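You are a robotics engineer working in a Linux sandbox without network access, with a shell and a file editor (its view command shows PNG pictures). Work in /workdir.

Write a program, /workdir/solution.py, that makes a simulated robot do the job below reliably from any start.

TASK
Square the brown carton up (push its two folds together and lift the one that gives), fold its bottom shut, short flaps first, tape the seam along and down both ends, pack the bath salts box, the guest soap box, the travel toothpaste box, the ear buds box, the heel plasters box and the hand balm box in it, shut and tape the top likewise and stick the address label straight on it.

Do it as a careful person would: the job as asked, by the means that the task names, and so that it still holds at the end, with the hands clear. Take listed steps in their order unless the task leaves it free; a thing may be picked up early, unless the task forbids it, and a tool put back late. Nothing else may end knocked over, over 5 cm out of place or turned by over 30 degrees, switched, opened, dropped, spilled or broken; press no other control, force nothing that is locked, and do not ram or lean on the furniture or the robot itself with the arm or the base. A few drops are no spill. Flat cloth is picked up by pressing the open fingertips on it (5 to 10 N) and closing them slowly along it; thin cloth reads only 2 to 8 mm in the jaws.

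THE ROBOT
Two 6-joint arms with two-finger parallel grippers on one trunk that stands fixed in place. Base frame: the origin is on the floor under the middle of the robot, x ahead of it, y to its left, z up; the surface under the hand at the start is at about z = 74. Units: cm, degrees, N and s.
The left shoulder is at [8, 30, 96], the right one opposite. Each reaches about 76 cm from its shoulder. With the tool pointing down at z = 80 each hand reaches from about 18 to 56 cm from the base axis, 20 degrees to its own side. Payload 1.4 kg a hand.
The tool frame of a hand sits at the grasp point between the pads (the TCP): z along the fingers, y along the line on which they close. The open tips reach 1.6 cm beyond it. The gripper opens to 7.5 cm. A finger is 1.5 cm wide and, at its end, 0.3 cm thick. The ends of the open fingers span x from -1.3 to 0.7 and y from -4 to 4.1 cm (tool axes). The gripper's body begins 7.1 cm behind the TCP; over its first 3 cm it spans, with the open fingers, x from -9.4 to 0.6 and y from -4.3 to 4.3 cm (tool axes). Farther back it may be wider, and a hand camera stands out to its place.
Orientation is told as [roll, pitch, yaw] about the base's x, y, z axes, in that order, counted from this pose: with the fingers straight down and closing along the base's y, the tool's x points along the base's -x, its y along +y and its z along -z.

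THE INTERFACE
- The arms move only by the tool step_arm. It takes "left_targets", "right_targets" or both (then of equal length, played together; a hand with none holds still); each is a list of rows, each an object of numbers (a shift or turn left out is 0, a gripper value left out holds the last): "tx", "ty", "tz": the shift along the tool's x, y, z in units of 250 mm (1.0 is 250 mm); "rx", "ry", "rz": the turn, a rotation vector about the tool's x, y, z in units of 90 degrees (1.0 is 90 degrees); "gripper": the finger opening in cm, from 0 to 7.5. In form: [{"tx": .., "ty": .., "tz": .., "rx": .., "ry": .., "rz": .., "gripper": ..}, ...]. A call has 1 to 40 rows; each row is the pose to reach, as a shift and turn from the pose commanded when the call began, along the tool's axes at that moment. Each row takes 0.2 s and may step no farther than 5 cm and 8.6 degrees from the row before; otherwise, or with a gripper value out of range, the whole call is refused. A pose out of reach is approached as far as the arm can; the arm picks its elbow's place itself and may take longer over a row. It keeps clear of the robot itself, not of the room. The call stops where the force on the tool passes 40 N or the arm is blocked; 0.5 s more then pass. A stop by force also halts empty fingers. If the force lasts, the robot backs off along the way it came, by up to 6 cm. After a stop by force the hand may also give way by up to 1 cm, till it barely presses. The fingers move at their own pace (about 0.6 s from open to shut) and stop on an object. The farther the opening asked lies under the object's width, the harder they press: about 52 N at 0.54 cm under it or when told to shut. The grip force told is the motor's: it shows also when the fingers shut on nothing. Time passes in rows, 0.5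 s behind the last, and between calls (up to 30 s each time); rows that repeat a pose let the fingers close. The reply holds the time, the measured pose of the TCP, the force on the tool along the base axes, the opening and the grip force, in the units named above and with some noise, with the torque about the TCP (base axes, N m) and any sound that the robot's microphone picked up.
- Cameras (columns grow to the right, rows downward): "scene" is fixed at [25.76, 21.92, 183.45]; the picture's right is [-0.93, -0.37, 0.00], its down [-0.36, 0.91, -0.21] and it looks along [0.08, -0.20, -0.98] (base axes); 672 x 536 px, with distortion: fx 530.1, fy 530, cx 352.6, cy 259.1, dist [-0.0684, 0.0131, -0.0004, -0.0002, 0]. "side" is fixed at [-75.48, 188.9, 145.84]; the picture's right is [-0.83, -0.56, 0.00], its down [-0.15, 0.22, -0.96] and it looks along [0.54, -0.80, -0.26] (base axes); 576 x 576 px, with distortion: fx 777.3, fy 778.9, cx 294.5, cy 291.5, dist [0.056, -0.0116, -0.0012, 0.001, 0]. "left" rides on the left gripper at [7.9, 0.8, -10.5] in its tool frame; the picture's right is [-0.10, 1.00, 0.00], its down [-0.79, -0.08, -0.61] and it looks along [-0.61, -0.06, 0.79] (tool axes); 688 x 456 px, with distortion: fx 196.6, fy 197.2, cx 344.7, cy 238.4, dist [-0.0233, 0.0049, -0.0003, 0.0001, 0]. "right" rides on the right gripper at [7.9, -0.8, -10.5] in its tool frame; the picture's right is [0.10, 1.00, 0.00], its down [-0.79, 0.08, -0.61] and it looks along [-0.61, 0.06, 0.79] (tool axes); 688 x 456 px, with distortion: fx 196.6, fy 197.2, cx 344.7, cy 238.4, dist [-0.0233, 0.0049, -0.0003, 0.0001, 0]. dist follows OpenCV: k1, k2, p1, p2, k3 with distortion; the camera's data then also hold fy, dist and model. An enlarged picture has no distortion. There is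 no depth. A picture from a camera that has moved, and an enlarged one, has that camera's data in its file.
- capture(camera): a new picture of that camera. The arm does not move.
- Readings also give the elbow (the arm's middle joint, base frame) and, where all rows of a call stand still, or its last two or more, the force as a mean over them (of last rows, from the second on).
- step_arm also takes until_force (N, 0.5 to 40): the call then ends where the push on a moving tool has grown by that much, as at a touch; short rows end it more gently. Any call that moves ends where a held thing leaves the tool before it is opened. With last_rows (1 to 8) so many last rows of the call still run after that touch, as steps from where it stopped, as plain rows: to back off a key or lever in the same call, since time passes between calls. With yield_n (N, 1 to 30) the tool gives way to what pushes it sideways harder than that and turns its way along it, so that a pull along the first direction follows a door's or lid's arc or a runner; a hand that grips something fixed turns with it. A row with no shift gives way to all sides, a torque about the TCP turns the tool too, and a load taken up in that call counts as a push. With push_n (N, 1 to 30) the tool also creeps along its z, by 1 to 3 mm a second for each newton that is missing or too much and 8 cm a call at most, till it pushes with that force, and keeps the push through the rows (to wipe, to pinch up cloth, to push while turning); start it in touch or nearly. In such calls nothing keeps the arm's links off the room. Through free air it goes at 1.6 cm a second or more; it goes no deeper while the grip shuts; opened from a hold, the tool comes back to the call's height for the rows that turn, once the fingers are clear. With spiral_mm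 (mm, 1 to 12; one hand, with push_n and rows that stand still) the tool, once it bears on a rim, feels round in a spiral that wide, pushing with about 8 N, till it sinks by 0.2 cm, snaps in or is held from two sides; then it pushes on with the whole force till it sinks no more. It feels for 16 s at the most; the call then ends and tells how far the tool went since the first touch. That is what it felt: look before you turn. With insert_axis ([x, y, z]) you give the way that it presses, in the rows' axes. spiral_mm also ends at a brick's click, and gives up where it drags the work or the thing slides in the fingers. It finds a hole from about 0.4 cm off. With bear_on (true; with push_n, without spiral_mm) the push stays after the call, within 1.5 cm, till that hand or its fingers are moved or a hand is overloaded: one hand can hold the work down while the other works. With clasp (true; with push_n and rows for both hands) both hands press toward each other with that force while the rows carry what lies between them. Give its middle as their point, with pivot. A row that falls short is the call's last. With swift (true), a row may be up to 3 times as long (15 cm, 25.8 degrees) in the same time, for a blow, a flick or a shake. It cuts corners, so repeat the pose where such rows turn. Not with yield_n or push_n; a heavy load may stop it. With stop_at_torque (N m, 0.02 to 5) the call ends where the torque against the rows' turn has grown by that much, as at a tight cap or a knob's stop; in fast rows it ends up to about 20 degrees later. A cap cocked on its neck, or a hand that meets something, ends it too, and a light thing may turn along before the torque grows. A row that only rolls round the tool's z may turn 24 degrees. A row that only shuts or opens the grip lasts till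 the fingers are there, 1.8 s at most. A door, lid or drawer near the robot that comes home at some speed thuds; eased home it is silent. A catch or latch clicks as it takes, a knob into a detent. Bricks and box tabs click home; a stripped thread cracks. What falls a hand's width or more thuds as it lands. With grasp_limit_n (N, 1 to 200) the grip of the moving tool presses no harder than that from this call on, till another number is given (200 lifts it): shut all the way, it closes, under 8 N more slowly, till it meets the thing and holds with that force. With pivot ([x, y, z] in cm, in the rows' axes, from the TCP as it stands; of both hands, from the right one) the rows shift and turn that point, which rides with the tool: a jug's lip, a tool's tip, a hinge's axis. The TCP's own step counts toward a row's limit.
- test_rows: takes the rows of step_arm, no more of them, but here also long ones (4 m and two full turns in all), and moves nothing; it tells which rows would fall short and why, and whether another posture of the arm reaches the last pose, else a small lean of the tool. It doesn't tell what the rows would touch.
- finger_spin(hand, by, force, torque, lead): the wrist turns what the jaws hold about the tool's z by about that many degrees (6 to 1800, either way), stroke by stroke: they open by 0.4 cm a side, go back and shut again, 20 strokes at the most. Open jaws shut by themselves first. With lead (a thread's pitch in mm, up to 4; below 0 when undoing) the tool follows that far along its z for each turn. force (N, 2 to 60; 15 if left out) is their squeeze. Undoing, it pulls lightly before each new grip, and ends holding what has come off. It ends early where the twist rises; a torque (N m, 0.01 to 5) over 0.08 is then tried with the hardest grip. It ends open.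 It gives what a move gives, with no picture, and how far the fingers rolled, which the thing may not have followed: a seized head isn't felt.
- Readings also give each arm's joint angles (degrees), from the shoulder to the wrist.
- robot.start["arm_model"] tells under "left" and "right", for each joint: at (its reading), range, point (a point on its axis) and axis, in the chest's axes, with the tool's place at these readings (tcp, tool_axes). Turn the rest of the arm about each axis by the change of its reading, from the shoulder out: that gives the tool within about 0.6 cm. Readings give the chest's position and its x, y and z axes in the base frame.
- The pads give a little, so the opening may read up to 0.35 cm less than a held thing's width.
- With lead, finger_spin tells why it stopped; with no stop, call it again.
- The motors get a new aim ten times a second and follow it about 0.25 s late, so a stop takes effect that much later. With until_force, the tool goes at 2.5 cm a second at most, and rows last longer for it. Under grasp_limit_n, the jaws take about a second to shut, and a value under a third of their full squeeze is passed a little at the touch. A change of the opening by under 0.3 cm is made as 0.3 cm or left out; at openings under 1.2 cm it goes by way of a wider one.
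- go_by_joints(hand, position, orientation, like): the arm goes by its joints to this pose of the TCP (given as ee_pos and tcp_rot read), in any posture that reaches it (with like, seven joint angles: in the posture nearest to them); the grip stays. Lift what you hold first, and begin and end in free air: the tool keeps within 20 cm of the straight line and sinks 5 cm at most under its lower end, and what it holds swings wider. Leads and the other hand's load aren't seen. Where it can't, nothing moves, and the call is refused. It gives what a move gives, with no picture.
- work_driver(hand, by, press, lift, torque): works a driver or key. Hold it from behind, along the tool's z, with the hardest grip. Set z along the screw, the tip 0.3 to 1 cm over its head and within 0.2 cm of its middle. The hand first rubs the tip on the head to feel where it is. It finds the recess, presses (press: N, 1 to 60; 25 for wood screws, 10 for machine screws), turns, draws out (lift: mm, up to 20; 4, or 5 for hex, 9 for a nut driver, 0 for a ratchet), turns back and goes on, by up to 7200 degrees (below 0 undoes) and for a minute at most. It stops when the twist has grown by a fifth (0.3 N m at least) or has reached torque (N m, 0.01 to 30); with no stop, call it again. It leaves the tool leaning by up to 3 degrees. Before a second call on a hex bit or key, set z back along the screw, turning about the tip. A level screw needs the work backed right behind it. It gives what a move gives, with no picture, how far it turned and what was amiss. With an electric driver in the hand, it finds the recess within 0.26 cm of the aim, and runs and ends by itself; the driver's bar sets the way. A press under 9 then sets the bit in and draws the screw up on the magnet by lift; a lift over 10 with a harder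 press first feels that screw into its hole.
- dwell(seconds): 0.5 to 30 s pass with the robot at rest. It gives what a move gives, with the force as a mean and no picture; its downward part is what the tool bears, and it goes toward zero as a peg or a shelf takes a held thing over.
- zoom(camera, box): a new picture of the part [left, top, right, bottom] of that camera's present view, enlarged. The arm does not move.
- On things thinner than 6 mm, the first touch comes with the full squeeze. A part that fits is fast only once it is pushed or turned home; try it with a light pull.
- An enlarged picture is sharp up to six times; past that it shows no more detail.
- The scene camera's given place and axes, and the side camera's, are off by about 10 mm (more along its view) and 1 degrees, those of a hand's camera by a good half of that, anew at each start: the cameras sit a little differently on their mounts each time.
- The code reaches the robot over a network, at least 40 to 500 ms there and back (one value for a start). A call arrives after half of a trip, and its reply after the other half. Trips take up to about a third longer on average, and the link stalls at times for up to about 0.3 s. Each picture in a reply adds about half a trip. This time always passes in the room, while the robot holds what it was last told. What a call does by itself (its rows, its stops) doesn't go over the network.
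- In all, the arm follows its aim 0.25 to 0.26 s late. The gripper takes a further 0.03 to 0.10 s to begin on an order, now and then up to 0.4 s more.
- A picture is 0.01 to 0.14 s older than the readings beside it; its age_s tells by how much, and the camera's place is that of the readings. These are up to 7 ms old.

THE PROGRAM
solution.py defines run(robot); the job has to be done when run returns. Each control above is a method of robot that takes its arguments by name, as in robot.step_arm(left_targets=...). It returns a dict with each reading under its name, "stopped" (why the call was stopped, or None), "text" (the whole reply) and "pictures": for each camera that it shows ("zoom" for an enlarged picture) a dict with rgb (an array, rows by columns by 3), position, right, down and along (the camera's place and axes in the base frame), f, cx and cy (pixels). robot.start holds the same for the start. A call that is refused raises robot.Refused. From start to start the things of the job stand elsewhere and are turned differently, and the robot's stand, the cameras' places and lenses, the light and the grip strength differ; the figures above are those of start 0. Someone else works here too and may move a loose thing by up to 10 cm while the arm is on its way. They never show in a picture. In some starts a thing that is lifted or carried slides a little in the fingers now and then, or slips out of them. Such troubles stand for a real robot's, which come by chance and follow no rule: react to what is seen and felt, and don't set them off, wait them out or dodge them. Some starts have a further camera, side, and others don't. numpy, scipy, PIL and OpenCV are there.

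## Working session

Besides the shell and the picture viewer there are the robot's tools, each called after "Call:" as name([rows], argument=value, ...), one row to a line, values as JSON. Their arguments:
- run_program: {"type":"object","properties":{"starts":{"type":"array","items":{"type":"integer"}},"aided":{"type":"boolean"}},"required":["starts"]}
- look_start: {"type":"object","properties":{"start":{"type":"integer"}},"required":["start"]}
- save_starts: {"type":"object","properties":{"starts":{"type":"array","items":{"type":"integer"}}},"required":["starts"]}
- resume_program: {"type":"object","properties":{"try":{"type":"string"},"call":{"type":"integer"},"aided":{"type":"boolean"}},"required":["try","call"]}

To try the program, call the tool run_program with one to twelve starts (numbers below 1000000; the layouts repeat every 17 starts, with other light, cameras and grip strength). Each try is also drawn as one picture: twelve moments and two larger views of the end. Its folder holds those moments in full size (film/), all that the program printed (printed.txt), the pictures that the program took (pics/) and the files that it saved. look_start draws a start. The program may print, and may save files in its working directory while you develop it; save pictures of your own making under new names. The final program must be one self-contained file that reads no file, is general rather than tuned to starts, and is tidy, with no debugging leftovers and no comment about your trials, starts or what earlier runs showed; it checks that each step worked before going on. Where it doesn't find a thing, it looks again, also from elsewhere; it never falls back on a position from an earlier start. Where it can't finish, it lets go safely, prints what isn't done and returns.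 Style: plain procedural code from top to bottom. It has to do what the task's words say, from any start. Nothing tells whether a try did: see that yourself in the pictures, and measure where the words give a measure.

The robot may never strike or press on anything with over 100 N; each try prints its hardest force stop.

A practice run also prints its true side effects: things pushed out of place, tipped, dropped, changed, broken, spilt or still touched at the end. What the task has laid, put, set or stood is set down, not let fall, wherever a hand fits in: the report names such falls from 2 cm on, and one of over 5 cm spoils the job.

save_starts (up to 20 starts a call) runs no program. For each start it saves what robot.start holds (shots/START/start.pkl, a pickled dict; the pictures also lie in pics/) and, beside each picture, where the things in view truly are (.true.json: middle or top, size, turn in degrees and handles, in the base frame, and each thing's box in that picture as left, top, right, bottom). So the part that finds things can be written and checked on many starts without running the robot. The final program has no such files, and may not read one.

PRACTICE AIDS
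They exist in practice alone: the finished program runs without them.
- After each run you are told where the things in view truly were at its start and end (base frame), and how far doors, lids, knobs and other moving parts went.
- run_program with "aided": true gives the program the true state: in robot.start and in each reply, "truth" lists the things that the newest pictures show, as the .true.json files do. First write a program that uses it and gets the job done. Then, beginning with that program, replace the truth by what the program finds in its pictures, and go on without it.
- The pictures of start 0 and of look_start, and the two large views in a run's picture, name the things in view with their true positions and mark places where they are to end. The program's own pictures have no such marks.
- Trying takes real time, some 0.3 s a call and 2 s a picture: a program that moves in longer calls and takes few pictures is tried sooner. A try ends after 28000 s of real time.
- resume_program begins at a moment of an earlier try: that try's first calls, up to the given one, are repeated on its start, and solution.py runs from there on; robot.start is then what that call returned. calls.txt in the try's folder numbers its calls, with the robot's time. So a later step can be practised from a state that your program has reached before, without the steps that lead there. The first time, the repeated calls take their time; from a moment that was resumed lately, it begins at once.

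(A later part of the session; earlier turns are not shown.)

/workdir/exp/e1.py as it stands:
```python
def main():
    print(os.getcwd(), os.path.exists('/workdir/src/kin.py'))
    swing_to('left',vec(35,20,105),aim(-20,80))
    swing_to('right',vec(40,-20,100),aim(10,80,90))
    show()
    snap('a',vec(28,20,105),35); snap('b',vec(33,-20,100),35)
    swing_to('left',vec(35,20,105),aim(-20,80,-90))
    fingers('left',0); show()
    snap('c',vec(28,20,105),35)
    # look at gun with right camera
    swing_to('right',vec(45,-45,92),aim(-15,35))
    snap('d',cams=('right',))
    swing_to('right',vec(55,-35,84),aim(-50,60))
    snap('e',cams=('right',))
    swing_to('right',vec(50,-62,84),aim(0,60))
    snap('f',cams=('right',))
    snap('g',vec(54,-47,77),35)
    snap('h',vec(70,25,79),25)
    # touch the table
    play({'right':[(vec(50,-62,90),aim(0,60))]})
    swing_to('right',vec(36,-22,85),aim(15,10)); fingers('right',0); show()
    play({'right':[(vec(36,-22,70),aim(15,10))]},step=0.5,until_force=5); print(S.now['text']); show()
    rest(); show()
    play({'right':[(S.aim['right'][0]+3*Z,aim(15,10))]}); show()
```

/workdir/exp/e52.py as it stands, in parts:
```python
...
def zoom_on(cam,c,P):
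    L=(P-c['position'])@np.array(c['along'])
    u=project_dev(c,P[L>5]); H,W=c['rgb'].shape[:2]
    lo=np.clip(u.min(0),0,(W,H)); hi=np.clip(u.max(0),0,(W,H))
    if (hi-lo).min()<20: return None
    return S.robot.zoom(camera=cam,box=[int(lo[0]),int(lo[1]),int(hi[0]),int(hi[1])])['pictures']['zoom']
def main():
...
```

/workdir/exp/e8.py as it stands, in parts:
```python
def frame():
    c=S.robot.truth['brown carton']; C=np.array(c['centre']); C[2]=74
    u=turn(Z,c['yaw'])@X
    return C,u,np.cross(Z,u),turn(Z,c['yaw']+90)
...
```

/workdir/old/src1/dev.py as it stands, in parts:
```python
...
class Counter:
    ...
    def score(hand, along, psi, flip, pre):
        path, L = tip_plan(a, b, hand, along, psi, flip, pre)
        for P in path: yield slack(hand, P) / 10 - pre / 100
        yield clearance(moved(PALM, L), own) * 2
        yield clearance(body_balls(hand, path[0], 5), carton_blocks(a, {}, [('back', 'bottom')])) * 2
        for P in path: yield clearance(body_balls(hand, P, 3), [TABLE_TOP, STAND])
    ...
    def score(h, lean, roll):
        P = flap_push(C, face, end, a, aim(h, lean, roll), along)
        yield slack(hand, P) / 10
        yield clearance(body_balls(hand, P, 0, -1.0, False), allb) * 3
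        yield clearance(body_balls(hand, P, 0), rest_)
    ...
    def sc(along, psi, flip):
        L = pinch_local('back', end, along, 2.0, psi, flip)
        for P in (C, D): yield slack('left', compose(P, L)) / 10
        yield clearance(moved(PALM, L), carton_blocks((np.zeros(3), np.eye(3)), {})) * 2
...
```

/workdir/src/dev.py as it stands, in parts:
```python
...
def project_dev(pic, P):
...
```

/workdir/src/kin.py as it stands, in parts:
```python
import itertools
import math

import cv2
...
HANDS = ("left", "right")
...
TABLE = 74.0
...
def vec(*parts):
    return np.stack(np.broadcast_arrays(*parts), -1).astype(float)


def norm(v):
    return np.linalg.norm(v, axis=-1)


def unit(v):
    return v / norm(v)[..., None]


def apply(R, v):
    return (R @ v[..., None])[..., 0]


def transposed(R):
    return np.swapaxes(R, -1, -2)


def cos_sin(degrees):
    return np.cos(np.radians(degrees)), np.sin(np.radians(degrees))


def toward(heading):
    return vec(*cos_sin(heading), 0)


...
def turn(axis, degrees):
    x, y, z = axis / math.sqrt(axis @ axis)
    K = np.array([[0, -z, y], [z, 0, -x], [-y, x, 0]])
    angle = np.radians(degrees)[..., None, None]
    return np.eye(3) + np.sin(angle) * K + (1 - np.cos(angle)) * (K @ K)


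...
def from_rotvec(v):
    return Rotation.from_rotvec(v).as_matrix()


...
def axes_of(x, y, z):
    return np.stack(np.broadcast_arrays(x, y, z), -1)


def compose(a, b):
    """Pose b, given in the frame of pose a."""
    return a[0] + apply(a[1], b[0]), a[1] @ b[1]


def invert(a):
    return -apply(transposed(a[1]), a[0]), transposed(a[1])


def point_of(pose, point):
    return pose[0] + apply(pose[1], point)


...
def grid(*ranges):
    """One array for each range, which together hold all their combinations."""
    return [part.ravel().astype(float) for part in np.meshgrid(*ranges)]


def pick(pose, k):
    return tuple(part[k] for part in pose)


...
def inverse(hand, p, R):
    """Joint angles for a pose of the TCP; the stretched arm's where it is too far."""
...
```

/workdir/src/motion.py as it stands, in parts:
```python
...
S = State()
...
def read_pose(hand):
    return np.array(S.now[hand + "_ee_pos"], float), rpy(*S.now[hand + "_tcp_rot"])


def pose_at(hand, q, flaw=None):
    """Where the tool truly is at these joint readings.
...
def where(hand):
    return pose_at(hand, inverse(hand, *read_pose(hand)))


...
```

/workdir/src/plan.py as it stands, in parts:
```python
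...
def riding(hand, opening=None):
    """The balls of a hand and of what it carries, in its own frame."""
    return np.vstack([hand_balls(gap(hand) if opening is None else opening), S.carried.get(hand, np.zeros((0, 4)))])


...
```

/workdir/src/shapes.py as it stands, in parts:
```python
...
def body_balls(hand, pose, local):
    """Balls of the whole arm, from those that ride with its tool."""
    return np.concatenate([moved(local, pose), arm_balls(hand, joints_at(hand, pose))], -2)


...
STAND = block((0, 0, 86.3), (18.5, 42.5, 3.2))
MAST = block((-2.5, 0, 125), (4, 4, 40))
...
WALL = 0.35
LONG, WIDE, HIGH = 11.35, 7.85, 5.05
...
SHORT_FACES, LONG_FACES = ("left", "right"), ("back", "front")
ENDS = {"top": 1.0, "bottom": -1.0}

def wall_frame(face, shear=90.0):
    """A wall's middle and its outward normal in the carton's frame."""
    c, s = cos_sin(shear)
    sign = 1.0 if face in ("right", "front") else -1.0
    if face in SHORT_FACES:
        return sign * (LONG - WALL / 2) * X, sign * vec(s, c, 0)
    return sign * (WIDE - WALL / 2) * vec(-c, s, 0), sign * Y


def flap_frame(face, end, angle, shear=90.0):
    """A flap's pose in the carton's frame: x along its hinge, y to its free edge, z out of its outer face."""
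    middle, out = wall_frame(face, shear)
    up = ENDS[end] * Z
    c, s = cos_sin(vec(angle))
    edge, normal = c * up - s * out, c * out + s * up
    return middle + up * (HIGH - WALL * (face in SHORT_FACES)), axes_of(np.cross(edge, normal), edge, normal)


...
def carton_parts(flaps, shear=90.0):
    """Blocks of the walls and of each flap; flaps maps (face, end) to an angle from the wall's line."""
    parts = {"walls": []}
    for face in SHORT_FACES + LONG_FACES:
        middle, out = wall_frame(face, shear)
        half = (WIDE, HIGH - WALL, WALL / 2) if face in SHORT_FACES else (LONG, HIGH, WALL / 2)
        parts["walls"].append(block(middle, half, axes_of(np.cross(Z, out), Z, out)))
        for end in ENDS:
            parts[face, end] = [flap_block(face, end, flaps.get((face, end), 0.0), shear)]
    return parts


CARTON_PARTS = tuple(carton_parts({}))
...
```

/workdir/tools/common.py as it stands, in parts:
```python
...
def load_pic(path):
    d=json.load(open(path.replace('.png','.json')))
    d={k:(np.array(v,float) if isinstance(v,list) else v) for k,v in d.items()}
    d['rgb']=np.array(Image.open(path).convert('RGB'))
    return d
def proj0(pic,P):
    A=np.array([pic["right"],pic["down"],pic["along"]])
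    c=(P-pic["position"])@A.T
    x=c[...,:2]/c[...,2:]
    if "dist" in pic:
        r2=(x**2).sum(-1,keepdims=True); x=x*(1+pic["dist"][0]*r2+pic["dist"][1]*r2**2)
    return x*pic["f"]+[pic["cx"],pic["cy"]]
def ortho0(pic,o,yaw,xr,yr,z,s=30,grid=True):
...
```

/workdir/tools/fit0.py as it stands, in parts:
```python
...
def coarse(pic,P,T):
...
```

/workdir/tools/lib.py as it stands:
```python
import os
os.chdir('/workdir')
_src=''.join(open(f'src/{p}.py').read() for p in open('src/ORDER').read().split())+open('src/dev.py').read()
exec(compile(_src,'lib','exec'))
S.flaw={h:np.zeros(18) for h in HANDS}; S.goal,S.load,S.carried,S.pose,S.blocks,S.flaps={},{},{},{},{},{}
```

```bash
cd /workdir && cat > tmp/c4.py <<'E'
exec(open('/workdir/tools/lib.py').read())
import glob
rows=[]
for f in sorted(glob.glob('runs/077_*/survey.pkl')):
    L=pickle.load(open(f,'rb')); sc=L['scene']
    G=vec(*grid(np.arange(35,65,1.),np.arange(-45,50,1.)),74); u=project_dev(sc,G).round().astype(int); H,W=sc['rgb'].shape[:2]; u=u[(u>=0).all(1)&(u[:,0]<W)&(u[:,1]<H)]
    px=sc['rgb'][u[:,1],u[:,0]].astype(float); tab=np.median(px[px.sum(1)>np.median(px.sum(1))*0.95],0)
    print(f[5:17],tab,{k[:6]:z['rgb'].shape[:2] for k,z in L['zooms'].items() if z and k[:3] in('bro','gue')},'gun' in str(L['truth'].keys()))
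    for n,z in L['zooms'].items():
        t=L['truth'][n]
        if n=='red tape gun': continue
        sz=np.array(t['size'])*0.3; P=np.array(t['centre'])+vec(*grid(np.linspace(-1,1,40)*sz[0],np.linspace(-1,1,40)*sz[1]),t['size'][2]/2)@turn(Z,t['yaw']).T
        u=project_dev(z,P).round().astype(int); H,W=z['rgb'].shape[:2]; u=np.clip(u,0,(W-1,H-1))
        l=np.log(z['rgb'][u[:,1],u[:,0]]+8.0)-np.log(tab+8); F=vec(l[:,0]-l[:,1],l[:,1]-l[:,2],l[:,1]).astype(np.float32)
        _,lab,c=cv2.kmeans(F,3,None,(3,20,0.001),3,cv2.KMEANS_PP_CENTERS); o=np.argsort(-np.bincount(lab.ravel()))
        rows.append((n,f[9:17],' '.join(f"{(lab==k).mean():.1f}{c[k]}" for k in o[:3 if 'box' in n else 1])))
for r in sorted(rows): print(r[0][:10],r[2])
L=pickle.load(open('runs/077_start10/survey.pkl','rb')); L2=pickle.load(open('runs/077_start4/survey.pkl','rb'))
ims=[L['zooms']['brown carton']['rgb'],L2['zooms']['brown carton']['rgb'],L['views'][3]['pic']['rgb']]
Image.fromarray(np.hstack([cv2.resize(i,(int(i.shape[1]*520/i.shape[0]),520)) for i in ims])).save('tmp/a.png')
E
python3 tmp/c4.py
```

```text
077_start0/s [218. 194. 145.] {'brown ': (538, 672), 'guest ': (538, 672)} True
077_start10/ [201. 177. 137.] {'brown ': (538, 672), 'guest ': (538, 672)} True
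077_start12/ [161. 167. 147.] {'brown ': (538, 672), 'guest ': (538, 672)} True
077_start14/ [164. 156. 130.] {'brown ': (538, 672), 'guest ': (538, 672)} True
077_start4/s [174. 149. 111.] {'brown ': (538, 672), 'guest ': (538, 672)} True
077_start5/s [170. 157. 120.] {'brown ': (538, 672), 'guest ': (538, 672)} True
address la 0.6[-0.1  -0.16  0.25]
address la 0.8[-0.07 -0.15  0.27]
address la 0.8[-0.04 -0.12  0.26]
address la 0.9[-0.04 -0.12  0.18]
address la 0.8[-0.07 -0.14  0.24]
address la 0.9[-0.04 -0.13  0.2 ]
bath salts 0.6[-0.07 -0.12  0.22] 0.4[ 0.01 -0.02 -0.23] 0.0[ 0.61 -0.24 -0.65]
bath salts 0.6[-0.1  -0.18  0.31] 0.4[-0.01 -0.12  0.01] 0.1[ 0.66 -0.22 -1.66]
bath salts 0.7[-0.03 -0.11  0.28] 0.1[ 0.31 -0.23 -0.64] 0.1[ 0.11 -0.16 -0.21]
bath salts 0.8[-0.03 -0.11  0.26] 0.1[ 0.37 -0.23 -0.76] 0.1[ 0.11 -0.15 -0.21]
bath salts 0.9[-0.06 -0.12  0.25] 0.1[ 0.33 -0.15 -0.51] 0.1[ 0.1  -0.13 -0.15]
bath salts 0.8[-0.03 -0.11  0.18] 0.1[ 0.52 -0.2  -0.77] 0.1[ 0.67 -0.31 -1.57]
brown cart 0.5[ 0.16  0.16 -0.33]
brown cart 0.4[ 0.17  0.17 -0.42]
brown cart 0.5[ 0.15  0.17 -0.34]
brown cart 0.5[ 0.16  0.17 -0.37]
brown cart 0.5[ 0.14  0.2  -0.37]
brown cart 0.5[ 0.17  0.18 -0.39]
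ear buds b 0.5[-0.52 -0.59 -0.56] 0.3[-0.28 -0.45 -0.68] 0.2[-0.05 -0.12 -0.12]
ear buds b 0.7[-0.5  -0.57 -0.57] 0.3[-0.1  -0.2   0.16] 0.0[ 0.51 -0.33 -0.64]
ear buds b 0.4[-0.54 -0.58 -0.6 ] 0.4[ 0.64 -0.28 -0.72] 0.1[-0.08 -0.22 -0.04]
ear buds b 0.6[-0.52 -0.57 -0.62] 0.4[-0.09 -0.19  0.02] 0.0[ 0.51 -0.36 -0.73]
ear buds b 0.5[-0.53 -0.56 -0.63] 0.4[ 0.64 -0.26 -0.75] 0.2[-0.08 -0.18 -0.01]
ear buds b 0.6[-0.54 -0.57 -0.67] 0.3[-0.09 -0.18  0.05] 0.0[ 0.56 -0.33 -0.76]
guest soap 0.7[ 0.22 -0.61 -0.6 ] 0.2[ 0.01 -0.08 -0.22] 0.1[-0.07 -0.25  0.2 ]
guest soap 0.8[ 0.3  -0.77 -0.84] 0.2[-0.03 -0.24  0.19] 0.1[ 0.41 -0.4  -0.59]
guest soap 0.7[ 0.21 -0.68 -0.68] 0.2[ 0.01 -0.21  0.2 ] 0.1[ 0.07 -0.39 -0.28]
guest soap 0.7[ 0.26 -0.73 -0.81] 0.2[ 0.01 -0.23  0.08] 0.1[ 0.16 -0.41 -0.47]
guest soap 0.7[ 0.15 -0.52 -0.49] 0.2[-0.03 -0.21  0.18] 0.1[ 0.12 -0.31 -0.28]
guest soap 0.8[ 0.27 -0.74 -0.82] 0.2[ 0.01 -0.22  0.11] 0.1[ 0.65 -0.32 -0.68]
hand balm  0.6[ 0.12  0.94 -0.05] 0.4[ 0.09  0.32 -0.44] 0.0[ 0.22  1.76 -0.85]
hand balm  0.5[ 0.13  1.06 -0.07] 0.4[ 0.15  0.8  -0.22] 0.0[ 0.26  1.66 -1.02]
hand balm  0.9[ 0.12  0.95 -0.13] 0.1[ 0.12  0.61 -0.72] 0.0[ 0.16  1.55 -0.83]
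hand balm  0.9[ 0.13  0.95 -0.1 ] 0.1[ 0.13  0.6  -0.7 ] 0.0[ 0.17  1.39 -0.71]
hand balm  0.8[ 0.13  0.89 -0.15] 0.2[ 0.03  0.16 -0.24] 0.0[ 0.18  1.4  -0.64]
hand balm  0.6[ 0.13  1.22 -0.1 ] 0.3[ 0.13  0.84 -0.21] 0.1[ 0.26  1.55 -1.16]
heel plast 0.6[ 1.09 -0.18 -1.16] 0.3[ 0.   -0.03 -0.06] 0.1[ 0.47 -0.07 -0.61]
heel plast 0.5[ 1.08 -0.14 -1.35] 0.4[ 0.65 -0.25 -0.8 ] 0.1[ 0.15 -0.16  0.  ]
heel plast 0.4[ 0.65 -0.27 -0.64] 0.4[ 1.1  -0.18 -1.22] 0.1[ 0.23 -0.1  -0.17]
heel plast 0.8[ 1.22 -0.18 -1.36] 0.1[ 0.2  -0.11 -0.07] 0.1[ 0.67 -0.18 -0.77]
heel plast 0.5[ 0.44 -0.12 -0.47] 0.4[ 0.56 -0.12 -0.64] 0.1[ 0.1  -0.12  0.05]
heel plast 0.7[ 1.22 -0.15 -1.38] 0.3[ 0.7  -0.26 -0.74] 0.1[ 0.15 -0.13  0.04]
travel too 0.7[-0.05 -0.11  0.19] 0.2[-0.21  0.2  -0.32] 0.1[ 0.63 -0.26 -0.67]
travel too 0.7[-0.06 -0.09  0.21] 0.2[-0.32  0.31 -0.2 ] 0.1[ 0.6  -0.23 -0.63]
travel too 0.8[-0.04 -0.08  0.1 ] 0.1[-0.35  0.26 -0.34] 0.1[-0.18  0.07 -0.09]
travel too 0.7[-0.04 -0.08  0.13] 0.1[-0.15  0.04 -0.  ] 0.1[-0.26  0.19 -0.23]
travel too 0.7[-0.06 -0.06  0.13] 0.2[-0.21  0.19 -0.18] 0.1[-0.01  0.03 -0.31]
travel too 0.8[-0.04 -0.09  0.14] 0.1[-0.15  0.08 -0.07] 0.1[-0.35  0.34 -0.31]
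```

View /workdir/tmp/a.png

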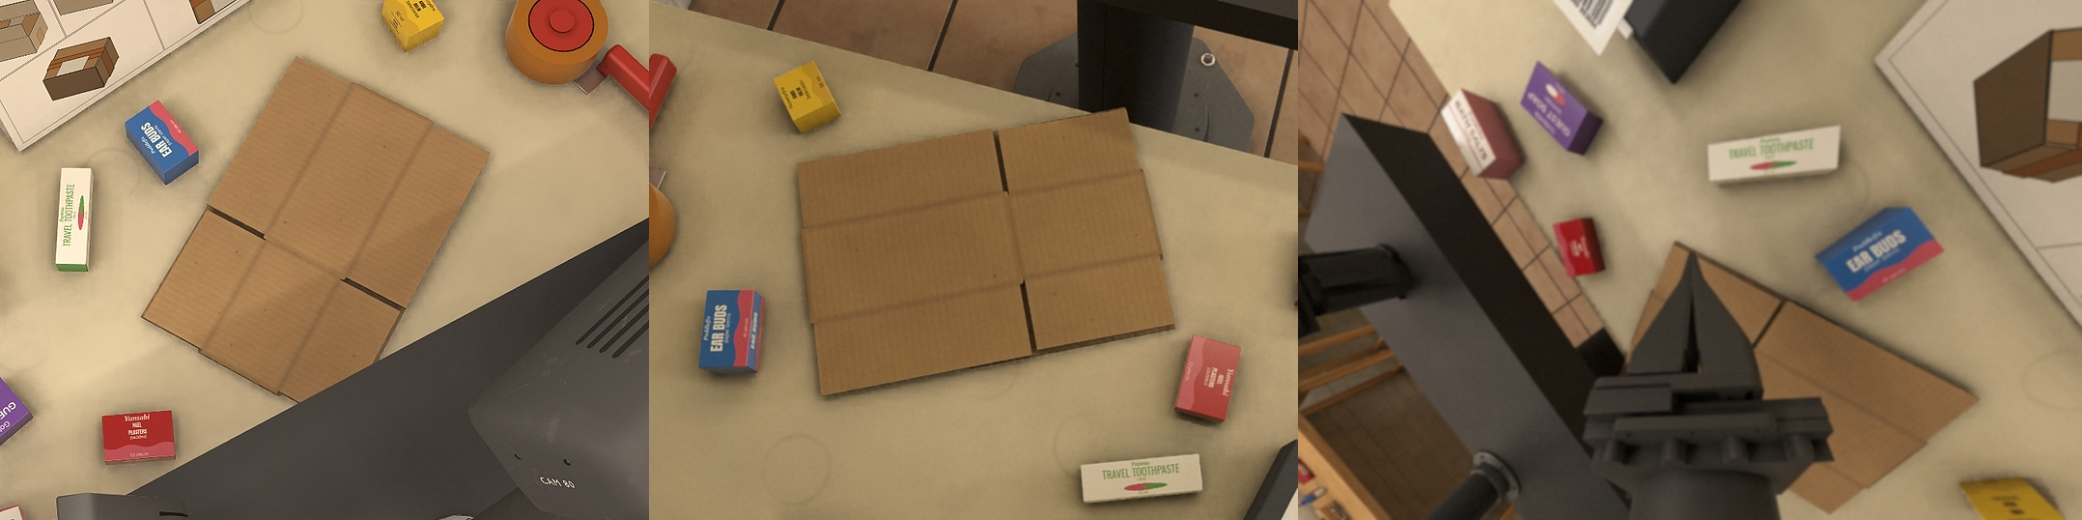

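```bash
cd /workdir && cat > tmp/c5.py <<'E'
exec(open('/workdir/tools/lib.py').read())
import glob
ims=[]
for f in sorted(glob.glob('runs/077_*/survey.pkl')):
    L=pickle.load(open(f,'rb')); T=L['truth']
    print(f[9:17],*[{a:b for a,b in T.get(k,{}).items() if a not in('box','name')} for k in('packing leaflet','red tape gun')],sep='\n   ')
    sc=L['scene']; gx,gy=np.meshgrid(np.arange(110,5,-0.25),np.arange(80,-80,-0.25),indexing='ij')
    u=project_dev(sc,vec(gx.ravel(),gy.ravel(),74)).reshape(*gx.shape,2).astype(np.float32)
    im=cv2.remap(sc['rgb'],u[...,0],u[...,1],cv2.INTER_LINEAR)
    for x in range(10,110,10):
        for y in range(-70,80,10): cv2.circle(im,(int((80-y)*4),int((110-x)*4)),3 if x==50 or y==0 else 1,(0,255,255),-1)
    ims.append(im)
Image.fromarray(np.vstack([np.hstack(ims[:3]),np.hstack(ims[3:])])).save('tmp/a.png')
E
python3 tmp/c5.py
```

```text
start0/s
   {}
   {'centre': [48.8, -28.9, 76.9], 'size': [30.7, 12.5, 5.8], 'yaw': -10.0, 'tilt': 0, 'foot_top_z': [74.0, 79.8], 'handles': [[39.3, -29.0, 76.9]]}
start10/
   {'centre': [71.8, -1.3, 87.3], 'size': [42.0, 19.3, 26.5], 'yaw': -82.0, 'tilt': 0, 'foot_top_z': [74.0, 100.5]}
   {'centre': [38.7, -45.2, 76.9], 'size': [30.7, 12.5, 5.8], 'yaw': 13.0, 'tilt': 0, 'foot_top_z': [74.0, 79.8], 'handles': [[30.0, -49.0, 76.9]]}
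start12/
   {}
   {'centre': [52.4, -37.3, 76.9], 'size': [30.7, 12.5, 5.8], 'yaw': 5.0, 'tilt': 0, 'foot_top_z': [74.0, 79.8], 'handles': [[43.2, -39.8, 76.9]]}
start14/
   {}
   {'centre': [51.5, -46.5, 76.9], 'size': [30.7, 12.5, 5.8], 'yaw': -2.0, 'tilt': 0, 'foot_top_z': [74.0, 79.8], 'handles': [[42.0, -47.9, 76.9]]}
start4/s
   {}
   {'centre': [50.1, -44.5, 76.9], 'size': [30.7, 12.5, 5.8], 'yaw': 0.0, 'tilt': 0, 'foot_top_z': [74.0, 79.8], 'handles': [[40.7, -46.1, 76.9]]}
start5/s
   {}
   {'centre': [50.9, -45.2, 76.9], 'size': [30.7, 12.5, 5.8], 'yaw': 5.0, 'tilt': 0, 'foot_top_z': [74.0, 79.8], 'handles': [[41.8, -47.7, 76.9]]}
```

View /workdir/tmp/a.png

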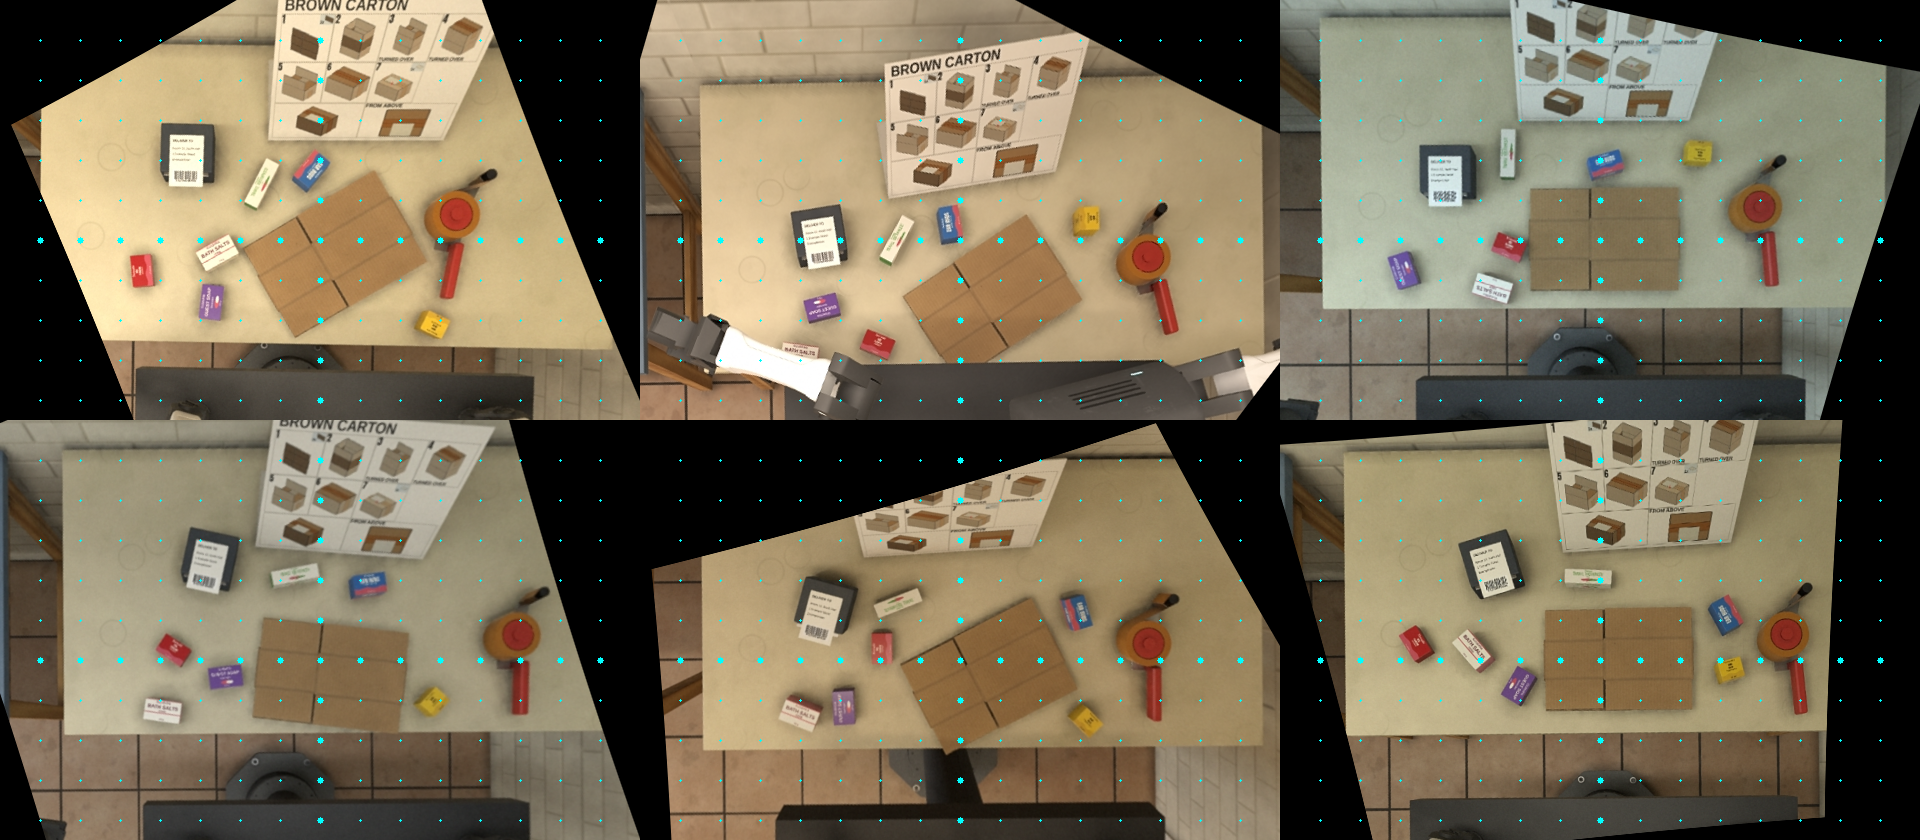

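```bash
cd /workdir && python3 - <<'E'
import re
s=open('src/shapes.py').read()
old=s[s.index("def wall_frame"):s.index("def flap_frame")]
new='''def wall_frame(face, shear=90.0):
    """A wall's middle and its outward normal in the carton's frame."""
    c, s = cos_sin(shear)
    sign = 1.0 if face in ("right", "front") else -1.0
    inner, out = ((LONG - WALL) * X, np.array([s, c, 0])) if face in SHORT_FACES else ((WIDE - WALL) * np.array([-c, s, 0]), Y)
    return sign * (inner + WALL / 2 * out), sign * out


'''
s=s.replace(old,new)
s=s.replace('''half = (WIDE, HIGH - WALL, WALL / 2) if face in SHORT_FACES else (LONG, HIGH, WALL / 2)''','''half = (WIDE - WALL, HIGH - WALL, WALL / 2) if face in SHORT_FACES else (LONG - WALL, HIGH, WALL / 2)''')
open('src/shapes.py','w').write(s)
E
cat > src/see.py <<'E'


# ---------------------------------------------------------------- pictures

# Colours against the table's: log red/green, log green/blue, log brightness, and the spreads of hue and of brightness.
PALETTE = [("table", 0.0, 0.01, -0.08, 0.04, 0.2), ("table", 0.02, 0.05, -0.5, 0.05, 0.25), ("floor", 0.24, 0.0, -0.45, 0.06, 0.4),
           ("dark", -0.07, -0.18, -1.3, 0.09, 0.4), ("white", -0.05, -0.12, 0.15, 0.04, 0.2),
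           ("brown", 0.16, 0.17, -0.4, 0.05, 0.3), ("brown", 0.24, 0.28, -1.1, 0.07, 0.4), ("tape", 0.45, 0.65, -0.7, 0.13, 0.4),
           ("red", 1.1, -0.12, -1.4, 0.2, 0.5), ("pink", 0.58, -0.22, -0.75, 0.12, 0.45), ("purple", 0.23, -0.66, -0.85, 0.12, 0.45),
           ("blue", -0.5, -0.55, -0.75, 0.13, 0.45), ("yellow", 0.14, 1.0, -0.3, 0.16, 0.4), ("green", -0.28, 0.22, -0.45, 0.12, 0.45)]
COARSE = 170
PIXEL_ERROR, EDGE_ERROR = 1.2, 0.15


def told_pose(picture):
    return np.array(picture["position"], float), axes_of(*(unit(np.array(picture[key], float)) for key in ("right", "down", "along")))


def lens_of(picture):
    return np.array([[picture["f"], 0, picture["cx"]], [0, picture.get("fy", picture["f"]), picture["cy"]], [0, 0, 1]], float)


def begin_seeing():
    """Note where the cameras are told to sit: the scene camera in the room, the others on their hands."""
    S.wide = {camera: S.robot.start["pictures"][camera] for camera in ("scene",) + HANDS}
    S.mount = {camera: told_pose(picture) for camera, picture in S.wide.items()}
    S.mount.update({hand: compose(invert(read_pose(hand)), S.mount[hand]) for hand in HANDS})
    S.flaw["scene"], S.white = np.zeros(6), {}


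def camera_pose(camera, q, change=0.0):
    flaw = S.flaw[camera] + change
    if camera == "scene":
        return compose(S.mount[camera], (flaw[:3], from_rotvec(np.radians(flaw[3:]))))
    return compose(compose(pose_at(camera, q, flaw), S.mount[camera]), (flaw[6:9], from_rotvec(np.radians(flaw[9:12]))))


def view_pose(view, changes={}):
    return camera_pose(view.camera, view.q, changes.get(view.camera, 0.0))


def project(lens, pose, points):
    """Pixel places and depths of points."""
    seen = (points - pose[0]) @ pose[1]
    depth = np.maximum(seen[..., 2], 1.0)
    return seen[..., :2] / depth[..., None] * lens.diagonal()[:2] + lens[:2, 2], depth


def rays(lens, pose, pixels):
    return unit(vec(pixels[..., 0], pixels[..., 1], 1) @ np.linalg.inv(lens).T @ pose[1].T)


def hues(logs):
    return vec(logs[..., 0] - logs[..., 1], logs[..., 1] - logs[..., 2], logs[..., 1])


def behind_arms(eye, directions):
    """Which of these rays the robot's arms stop."""
    balls = np.vstack([body_balls(hand, where(hand), riding(hand)) for hand in HANDS])
    distance = norm(balls[:, :3] - eye)
    balls, distance = balls[distance > 6.5], distance[distance > 6.5]
    cone = np.sqrt(1 - np.minimum((balls[:, 3] + 0.3 + 0.015 * distance) / distance, 0.95) ** 2)
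    return (directions @ unit(balls[:, :3] - eye).T > cone).any(-1)


def table_colour(colours):
    """The commonest colour among some, counting the brighter ones first."""
    colour = np.median(colours[colours[:, 1] > np.median(colours[:, 1])], 0)
    for _ in range(5):
        colour = np.average(colours, 0, np.exp(-((hues(colours - colour) / (0.06, 0.06, 0.3)) ** 2).sum(1) / 2) + 1e-9)
    return colour


def make_view(camera, picture):
    """A picture made ready for fitting: its edges, and coarse maps of its colours and of what the arms leave free."""
    rgb, lens = picture["rgb"], lens_of(picture)
    if "dist" in picture:
        rgb = cv2.undistort(rgb, lens, np.array(picture["dist"], float))
    q = None if camera == "scene" else inverse(camera, *compose(told_pose(picture), invert(S.mount[camera])))
    logs = np.log(cv2.GaussianBlur(rgb.astype(np.float32), (0, 0), 0.6) + 8)
    view = SimpleNamespace(camera=camera, q=q, lens=lens, edges=(hues(logs) * (2.0, 1.5, 0.5)).astype(np.float32))
    scale = COARSE / max(rgb.shape[:2])
    small = cv2.resize(logs, None, fx=scale, fy=scale, interpolation=cv2.INTER_AREA)
    view.coarse = np.array([[scale, 0, scale / 2 - 0.5], [0, scale, scale / 2 - 0.5], [0, 0, 1]]) @ lens
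    pose = view_pose(view)
    view.rays = rays(view.coarse, pose, vec(*np.indices(small.shape[:2])[::-1]))
    view.free = ~behind_arms(pose[0], view.rays)
    spots = pose[0] + view.rays * (TABLE - pose[0][2]) / np.minimum(view.rays[..., 2:], -0.01)
    on_table = view.free & (abs(spots[..., :2] - (48, 0)) < (14, 60)).all(-1)
    if "dist" in picture and on_table.sum() > 300:
        S.white[camera] = table_colour(small[on_table])
    entries = np.array([entry[1:] for entry in PALETTE])
    spreads = entries[:, (3, 3, 4)]
    cost = (((hues(small - S.white[camera])[..., None, :] - entries[:, :3]) / spreads) ** 2).sum(-1) / 2 + np.log(spreads).sum(1)
    odds = np.exp(cost.min(-1, keepdims=True) - cost)
    view.colours = (odds / odds.sum(-1, keepdims=True)).astype(np.float32)
    return view


def shoot(camera, around=None):
    """A list with the camera's view, enlarged round some points if these are given; empty if they lie outside it."""
    if around is None:
        return [make_view(camera, S.robot.capture(camera=camera)["pictures"][camera])]
    q = None if camera == "scene" else inverse(camera, *read_pose(camera))
    pixels, depth = project(lens_of(S.wide[camera]), camera_pose(camera, q), around)
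    size = np.array(S.wide[camera]["rgb"].shape[1::-1])
    middle, half = (pixels.min(0) + pixels.max(0)) / 2, np.maximum(np.ptp(pixels, axis=0) / 2, size / 12)
    low, high = np.clip([middle - half, middle + half], 0, size).astype(int)
    if (high - low).min() < 30 or depth.max() < 5:
        return []
    return [make_view(camera, S.robot.zoom(camera=camera, box=[*map(int, low), *map(int, high)])["pictures"]["zoom"])]


def share_of(view, colours):
    """For each coarse pixel, how sure it is to have one of these colours."""
    return view.colours @ np.array([entry[0] in colours for entry in PALETTE], np.float32)


# ---------------------------------------------------------------- fitting things to pictures
# A thing is a list of parts, each a block or the cylinder within one. A change of a thing holds a shift and a turn
# in the room's axes, and for the carton also changes of its shear and of its eight flaps; a camera's adds to its flaw.

FLAPS = tuple((face, end) for end in ENDS for face in SHORT_FACES + LONG_FACES)


@functools.lru_cache(64)
def carton_shape(shear, angles):
    return [one for blocks in carton_parts(dict(zip(FLAPS, angles)), shear).values() for one in blocks]


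def changed(name, change):
    """A thing's pose after a change, and the carton's shear and flaps."""
    change = np.zeros(15) + change
    pose = S.pose[name][0] + change[:3], from_rotvec(np.radians(change[3:6])) @ S.pose[name][1]
    return pose, S.shear + change[6], tuple(S.flaps.get(flap, 0.0) + more for flap, more in zip(FLAPS, change[7:]))


def parts_of(name, changes={}):
    """Places, axes and half sizes of a thing's parts."""
    pose, *folds = changed(name, changes.get(name, 0.0))
    places, axes, halves = map(np.array, zip(*(carton_shape(*folds) if name == "carton" else THINGS[name].parts)))
    return (*compose(pose, (places, axes)), halves)


@functools.cache
def wireframe(name):
    """The corners of a thing's parts, and points along their edges with the edge's way and its two faces' normals."""
    corners, samples = [], []
    for k, (_, _, half) in enumerate(THINGS[name].parts):
        sides = 24 if k in THINGS[name].round else 4
        normals = toward(np.arange(sides) * 360 / sides)
        ring = toward((np.arange(sides) + 0.5) * 360 / sides) / cos_sin(180 / sides)[0] * half
        corners += [(k, *(corner + z * Z)) for corner in ring for z in (-half[2], half[2])]
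        edges = [(ring[i - 1] + up * half, ring[i] + up * half, normals[i], up) for i in range(sides) for up in (Z, -Z)]
        edges += [(ring[i - 1] - Z * half, ring[i - 1] + Z * half, normals[i - 1], normals[i]) for i in range(sides)]
        for a, b, first, second in edges:
            count = round(norm(b - a) / 1.0)
            samples += [(k, *(a + (b - a) * (i + 1) / (count + 1)), *unit(b - a), *first, *second) for i in range(count)]
    corners, samples = np.array(corners), np.array(samples)
    return (corners[:, 0].astype(int), corners[:, 1:]), (samples[:, 0].astype(int), *samples[:, 1:].reshape(-1, 4, 3).swapaxes(0, 1))


def corners_of(name, changes={}):
    part, points = wireframe(name)[0]
    return point_of(pick(parts_of(name, changes), part), points)


def silhouette(view, pose, corners, part):
    pixels, depth = project(view.coarse, pose, corners)
    mask = np.zeros(view.free.shape, np.uint8)
    for k in range(part[-1] + 1) if depth.min() > 3 else ():
        cv2.fillConvexPoly(mask, cv2.convexHull((pixels[part == k] * 8).astype(np.int32)), 1, shift=3)
    return mask, view.coarse[0, 0] / depth.mean()


def likeness(views, name, changes={}):
    """For each view, how well a thing's colours fill its outline and end there, and how much of the outline is in sight."""
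    corners, part = corners_of(name, changes), wireframe(name)[0][0]
    results = []
    for view in views:
        mask, scale = silhouette(view, view_pose(view, changes), corners, part)
        width = 2 * max(1, round(min(1.5 * scale, 8))) + 1
        inside, ring = mask > 0, cv2.dilate(mask, np.ones((width, width), np.uint8)) > mask
        whole = cv2.contourArea(cv2.convexHull(project(view.coarse, view_pose(view, changes), corners)[0].astype(np.float32)))
        inside, ring = view.colours[inside & view.free], view.colours[ring & view.free]
        own = np.array([entry[0] in THINGS[name].colours for entry in PALETTE], np.float32)
        results.append(((inside @ own).mean() - (ring @ own).mean(), min(1.0, len(inside) / (whole + 1))) if len(inside) and len(ring) else (0, 0))
    return np.array(results).T


def outline_score(views, names, changes={}):
    return sum(np.dot(*likeness(views, name, changes)) for name in names)


def accept(changes):
    for name, change in changes.items():
        if name in S.flaw:
            S.flaw[name] = S.flaw[name] + change
            continue
        pose, shear, angles = changed(name, change)
        if name == "carton":
            S.shear, S.flaps = shear, dict(zip(FLAPS, angles))
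        note(name, pose)


def climb(score, name, steps, rounds=3):
    """Change a thing or camera by ever smaller steps, one number at a time, as long as that raises a score."""
    change = np.zeros(len(steps))
    best = score({name: change})
    for moves in [np.diag(steps)[np.nonzero(steps)] / 2 ** k for k in range(rounds)]:
        for _ in range(8):
            before = best
            for trial in (*moves, *-moves):
                value = score({name: change + trial})
                if value > best:
                    best, change = value, change + trial
            if best == before:
                break
    accept({name: change})
    return best


def obstructed(eye, points, blocks):
    """For each point and block, whether the block lies in the way from the eye to the point."""
    places, axes, halves = blocks
    start = apply(transposed(axes), eye - places)
    way = np.einsum("nj,mjk->nmk", points - eye, axes)
    way[abs(way) < 1e-9] = 1e-9
    ends = (np.array([-1, 1])[:, None, None, None] * (halves + 0.06) - start) / way
    enter, leave = ends.min(0).max(-1), ends.max(0).min(-1)
    return (enter < leave) & (enter < 1) & (leave > 0)


def edge_points(name, changes={}):
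    part, points = wireframe(name)[1][:2]
    return point_of(pick(parts_of(name, changes), part), points)


def edge_profiles(view, name, changes, reach, others):
    """For the points in sight on the outlines of a thing's parts: their numbers, the places across the edge that are
    looked at, the change of colour at each, the edge's normal and the pixels to a cm."""
    pose, parts = view_pose(view, changes), parts_of(name, changes)
    part, points, *directions = wireframe(name)[1]
    points = point_of(pick(parts, part), points)
    way, first, second = (apply(parts[1][part], direction) for direction in directions)
    sight = points - pose[0]
    pixels, depth = project(view.lens, pose, points)
    size = np.array(view.edges.shape[1::-1])
    k = np.nonzero(((first * sight).sum(1) * (second * sight).sum(1) < 0) & (depth > 4) & (abs(pixels - size / 2) < size / 2 - 4).all(1))[0]
    column, row = (pixels[k] / size * view.free.shape[::-1]).astype(int).T
    k = k[view.free[row, column]]
    hidden = obstructed(pose[0], points[k], [np.concatenate(pair) for pair in zip(parts, others)])
    hidden[np.arange(len(k)), part[k]] = False
    k = k[~hidden.any(1)]
    along = unit(project(view.lens, pose, points[k] + 0.05 * way[k])[0] - pixels[k] + 1e-9)
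    normal, scale = along[:, ::-1] * (-1, 1), view.lens[0, 0] / depth[k]
    line = pixels[k, None] + (np.maximum(reach * scale, 3.0)[:, None] * np.linspace(-1, 1, 25))[..., None] * normal[:, None]
    strip = (line + np.array([-0.25, 0, 0.25])[:, None, None, None] * (scale[:, None] * along)[:, None]).astype(np.float32)
    colours = sum(cv2.remap(view.edges, places, None, cv2.INTER_LINEAR, borderMode=cv2.BORDER_REPLICATE) for places in strip) / 3 if len(k) else np.zeros((0, 25, 3))
    return k, line, 3.0 * norm(ndimage.gaussian_filter1d(colours, 1.2, axis=1, order=1, mode="nearest")), normal, scale


def others_than(name):
    """The blocks that may hide a thing."""
    blocks = [STAND, MAST] + [one for key, blocks in S.blocks.items() for one in blocks if key != name and not (name == "carton" and key in CARTON_PARTS)]
    return [np.array(part) for part in zip(*blocks)]


def edge_matches(view, name, changes, reach, others):
    """Where the picture has an edge near each point in sight: its number, the edge's place and normal, and its pixels to a cm."""
    k, line, contrast, normal, scale = edge_profiles(view, name, changes, reach, others)
    peaks = (contrast >= np.roll(contrast, 1, 1)) & (contrast >= np.roll(contrast, -1, 1)) & (contrast > 0.03)
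    best = (peaks * contrast / (contrast + 0.15) * (1 - 0.7 * np.linspace(-1, 1, 25) ** 2))[:, 1:-1].argmax(1) + 1
    rows = np.arange(len(k))
    before, at, after = (contrast[rows, best + i] for i in (-1, 0, 1))
    finer = np.clip(0.5 * (before - after) / np.minimum(before - 2 * at + after, -1e-9), -0.5, 0.5)
    found = line[rows, best] + finer[:, None] * (line[:, 1] - line[:, 0])
    return (*pick((k, found, normal, scale), peaks[rows, best]), len(k))


def snap_to_edges(views, names, spreads, reaches=(1.2, 0.8, 0.5, 0.35, 0.35)):
    """Fit the edges of things to those in the views. Spreads tell how far each number of a thing or camera may be off.

    Gives for each thing the share of its edges in sight that were found in their places."""
    changes = {name: np.zeros(len(spread)) for name, spread in spreads.items()}
    unknowns = [(name, k) for name, spread in spreads.items() for k in np.nonzero(spread)[0]]
    others = {name: others_than(name) for name in names}

    def misses(changes):
        points = {name: edge_points(name, changes) for name in names}
        poses = [view_pose(view, changes) for view in views]
        return np.concatenate([((project(views[i].lens, poses[i], points[name][k])[0] - found) * normal).sum(1) / scale
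                               for (i, name), (k, found, normal, scale, _) in matches.items()])

    for reach in reaches:
        matches = {(i, name): edge_matches(view, name, changes, reach, others[name]) for i, view in enumerate(views) for name in names}
        errors = np.concatenate([np.hypot(EDGE_ERROR, PIXEL_ERROR / match[3]) for match in matches.values()])
        miss = misses(changes)
        slopes = np.array([misses({**changes, name: changes[name] + 0.01 * (np.arange(len(changes[name])) == k)}) - miss for name, k in unknowns]).T / 0.01
        firmness = np.array([spreads[name][k] ** -2.0 for name, k in unknowns])
        pull = firmness * [changes[name][k] + (S.flaw[name][k] if name in S.flaw else 0) for name, k in unknowns]
        step = np.zeros(len(unknowns))
        for _ in range(4):
            weights = 1 / (errors ** 2 * (1 + ((miss + slopes @ step) / np.maximum(reach / 4, errors / 2.5)) ** 2))
            step = -np.linalg.solve(slopes.T * weights @ slopes + np.diag(firmness), slopes.T * weights @ miss + pull)
        for (name, k), more in zip(unknowns, step):
            changes[name][k] += more
    owner = np.concatenate([[name] * len(match[0]) for (_, name), match in matches.items()])
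    fine = abs(misses(changes)) < 1.2 * errors
    S.debug = matches, misses(changes)
    accept(changes)
    return {name: fine[owner == name].sum() / (10 + sum(match[-1] for key, match in matches.items() if key[1] == name)) for name in names}
E
python3 - <<'E'
s=open('/workdir/src/kin.py').read()
s=s.replace("import itertools\nimport math\n","import functools\nimport itertools\nimport math\nfrom types import SimpleNamespace\n")
open('/workdir/src/kin.py','w').write(s)
E
cat > tmp/c6.py <<'E'
exec(open('/workdir/tools/lib.py').read())
L=pickle.load(open('runs/077_start12/survey.pkl','rb')); 
exec(open('/workdir/tools/common.py').read().split("def load_pic")[1].split("def proj0")[0].join(["def load_pic",""]))
exec("def proj0"+open('/workdir/tools/common.py').read().split("def proj0")[1].split("S.flaw=")[0])
import json
a=load_pic('runs/002_start5/pics/011_zoom.png'); b=load_pic('runs/002_start5/pics/012_zoom.png'); c=load_pic('runs/002_start5/pics/008_zoom.png')
ims=[ortho0(a,(50.9,-45.2),5,(-17,17),(-9,9),79.8,40)]
Image.fromarray(np.vstack(ims)).save('tmp/a.png')
E
python3 tmp/c6.py
```

```text
(no output)
```

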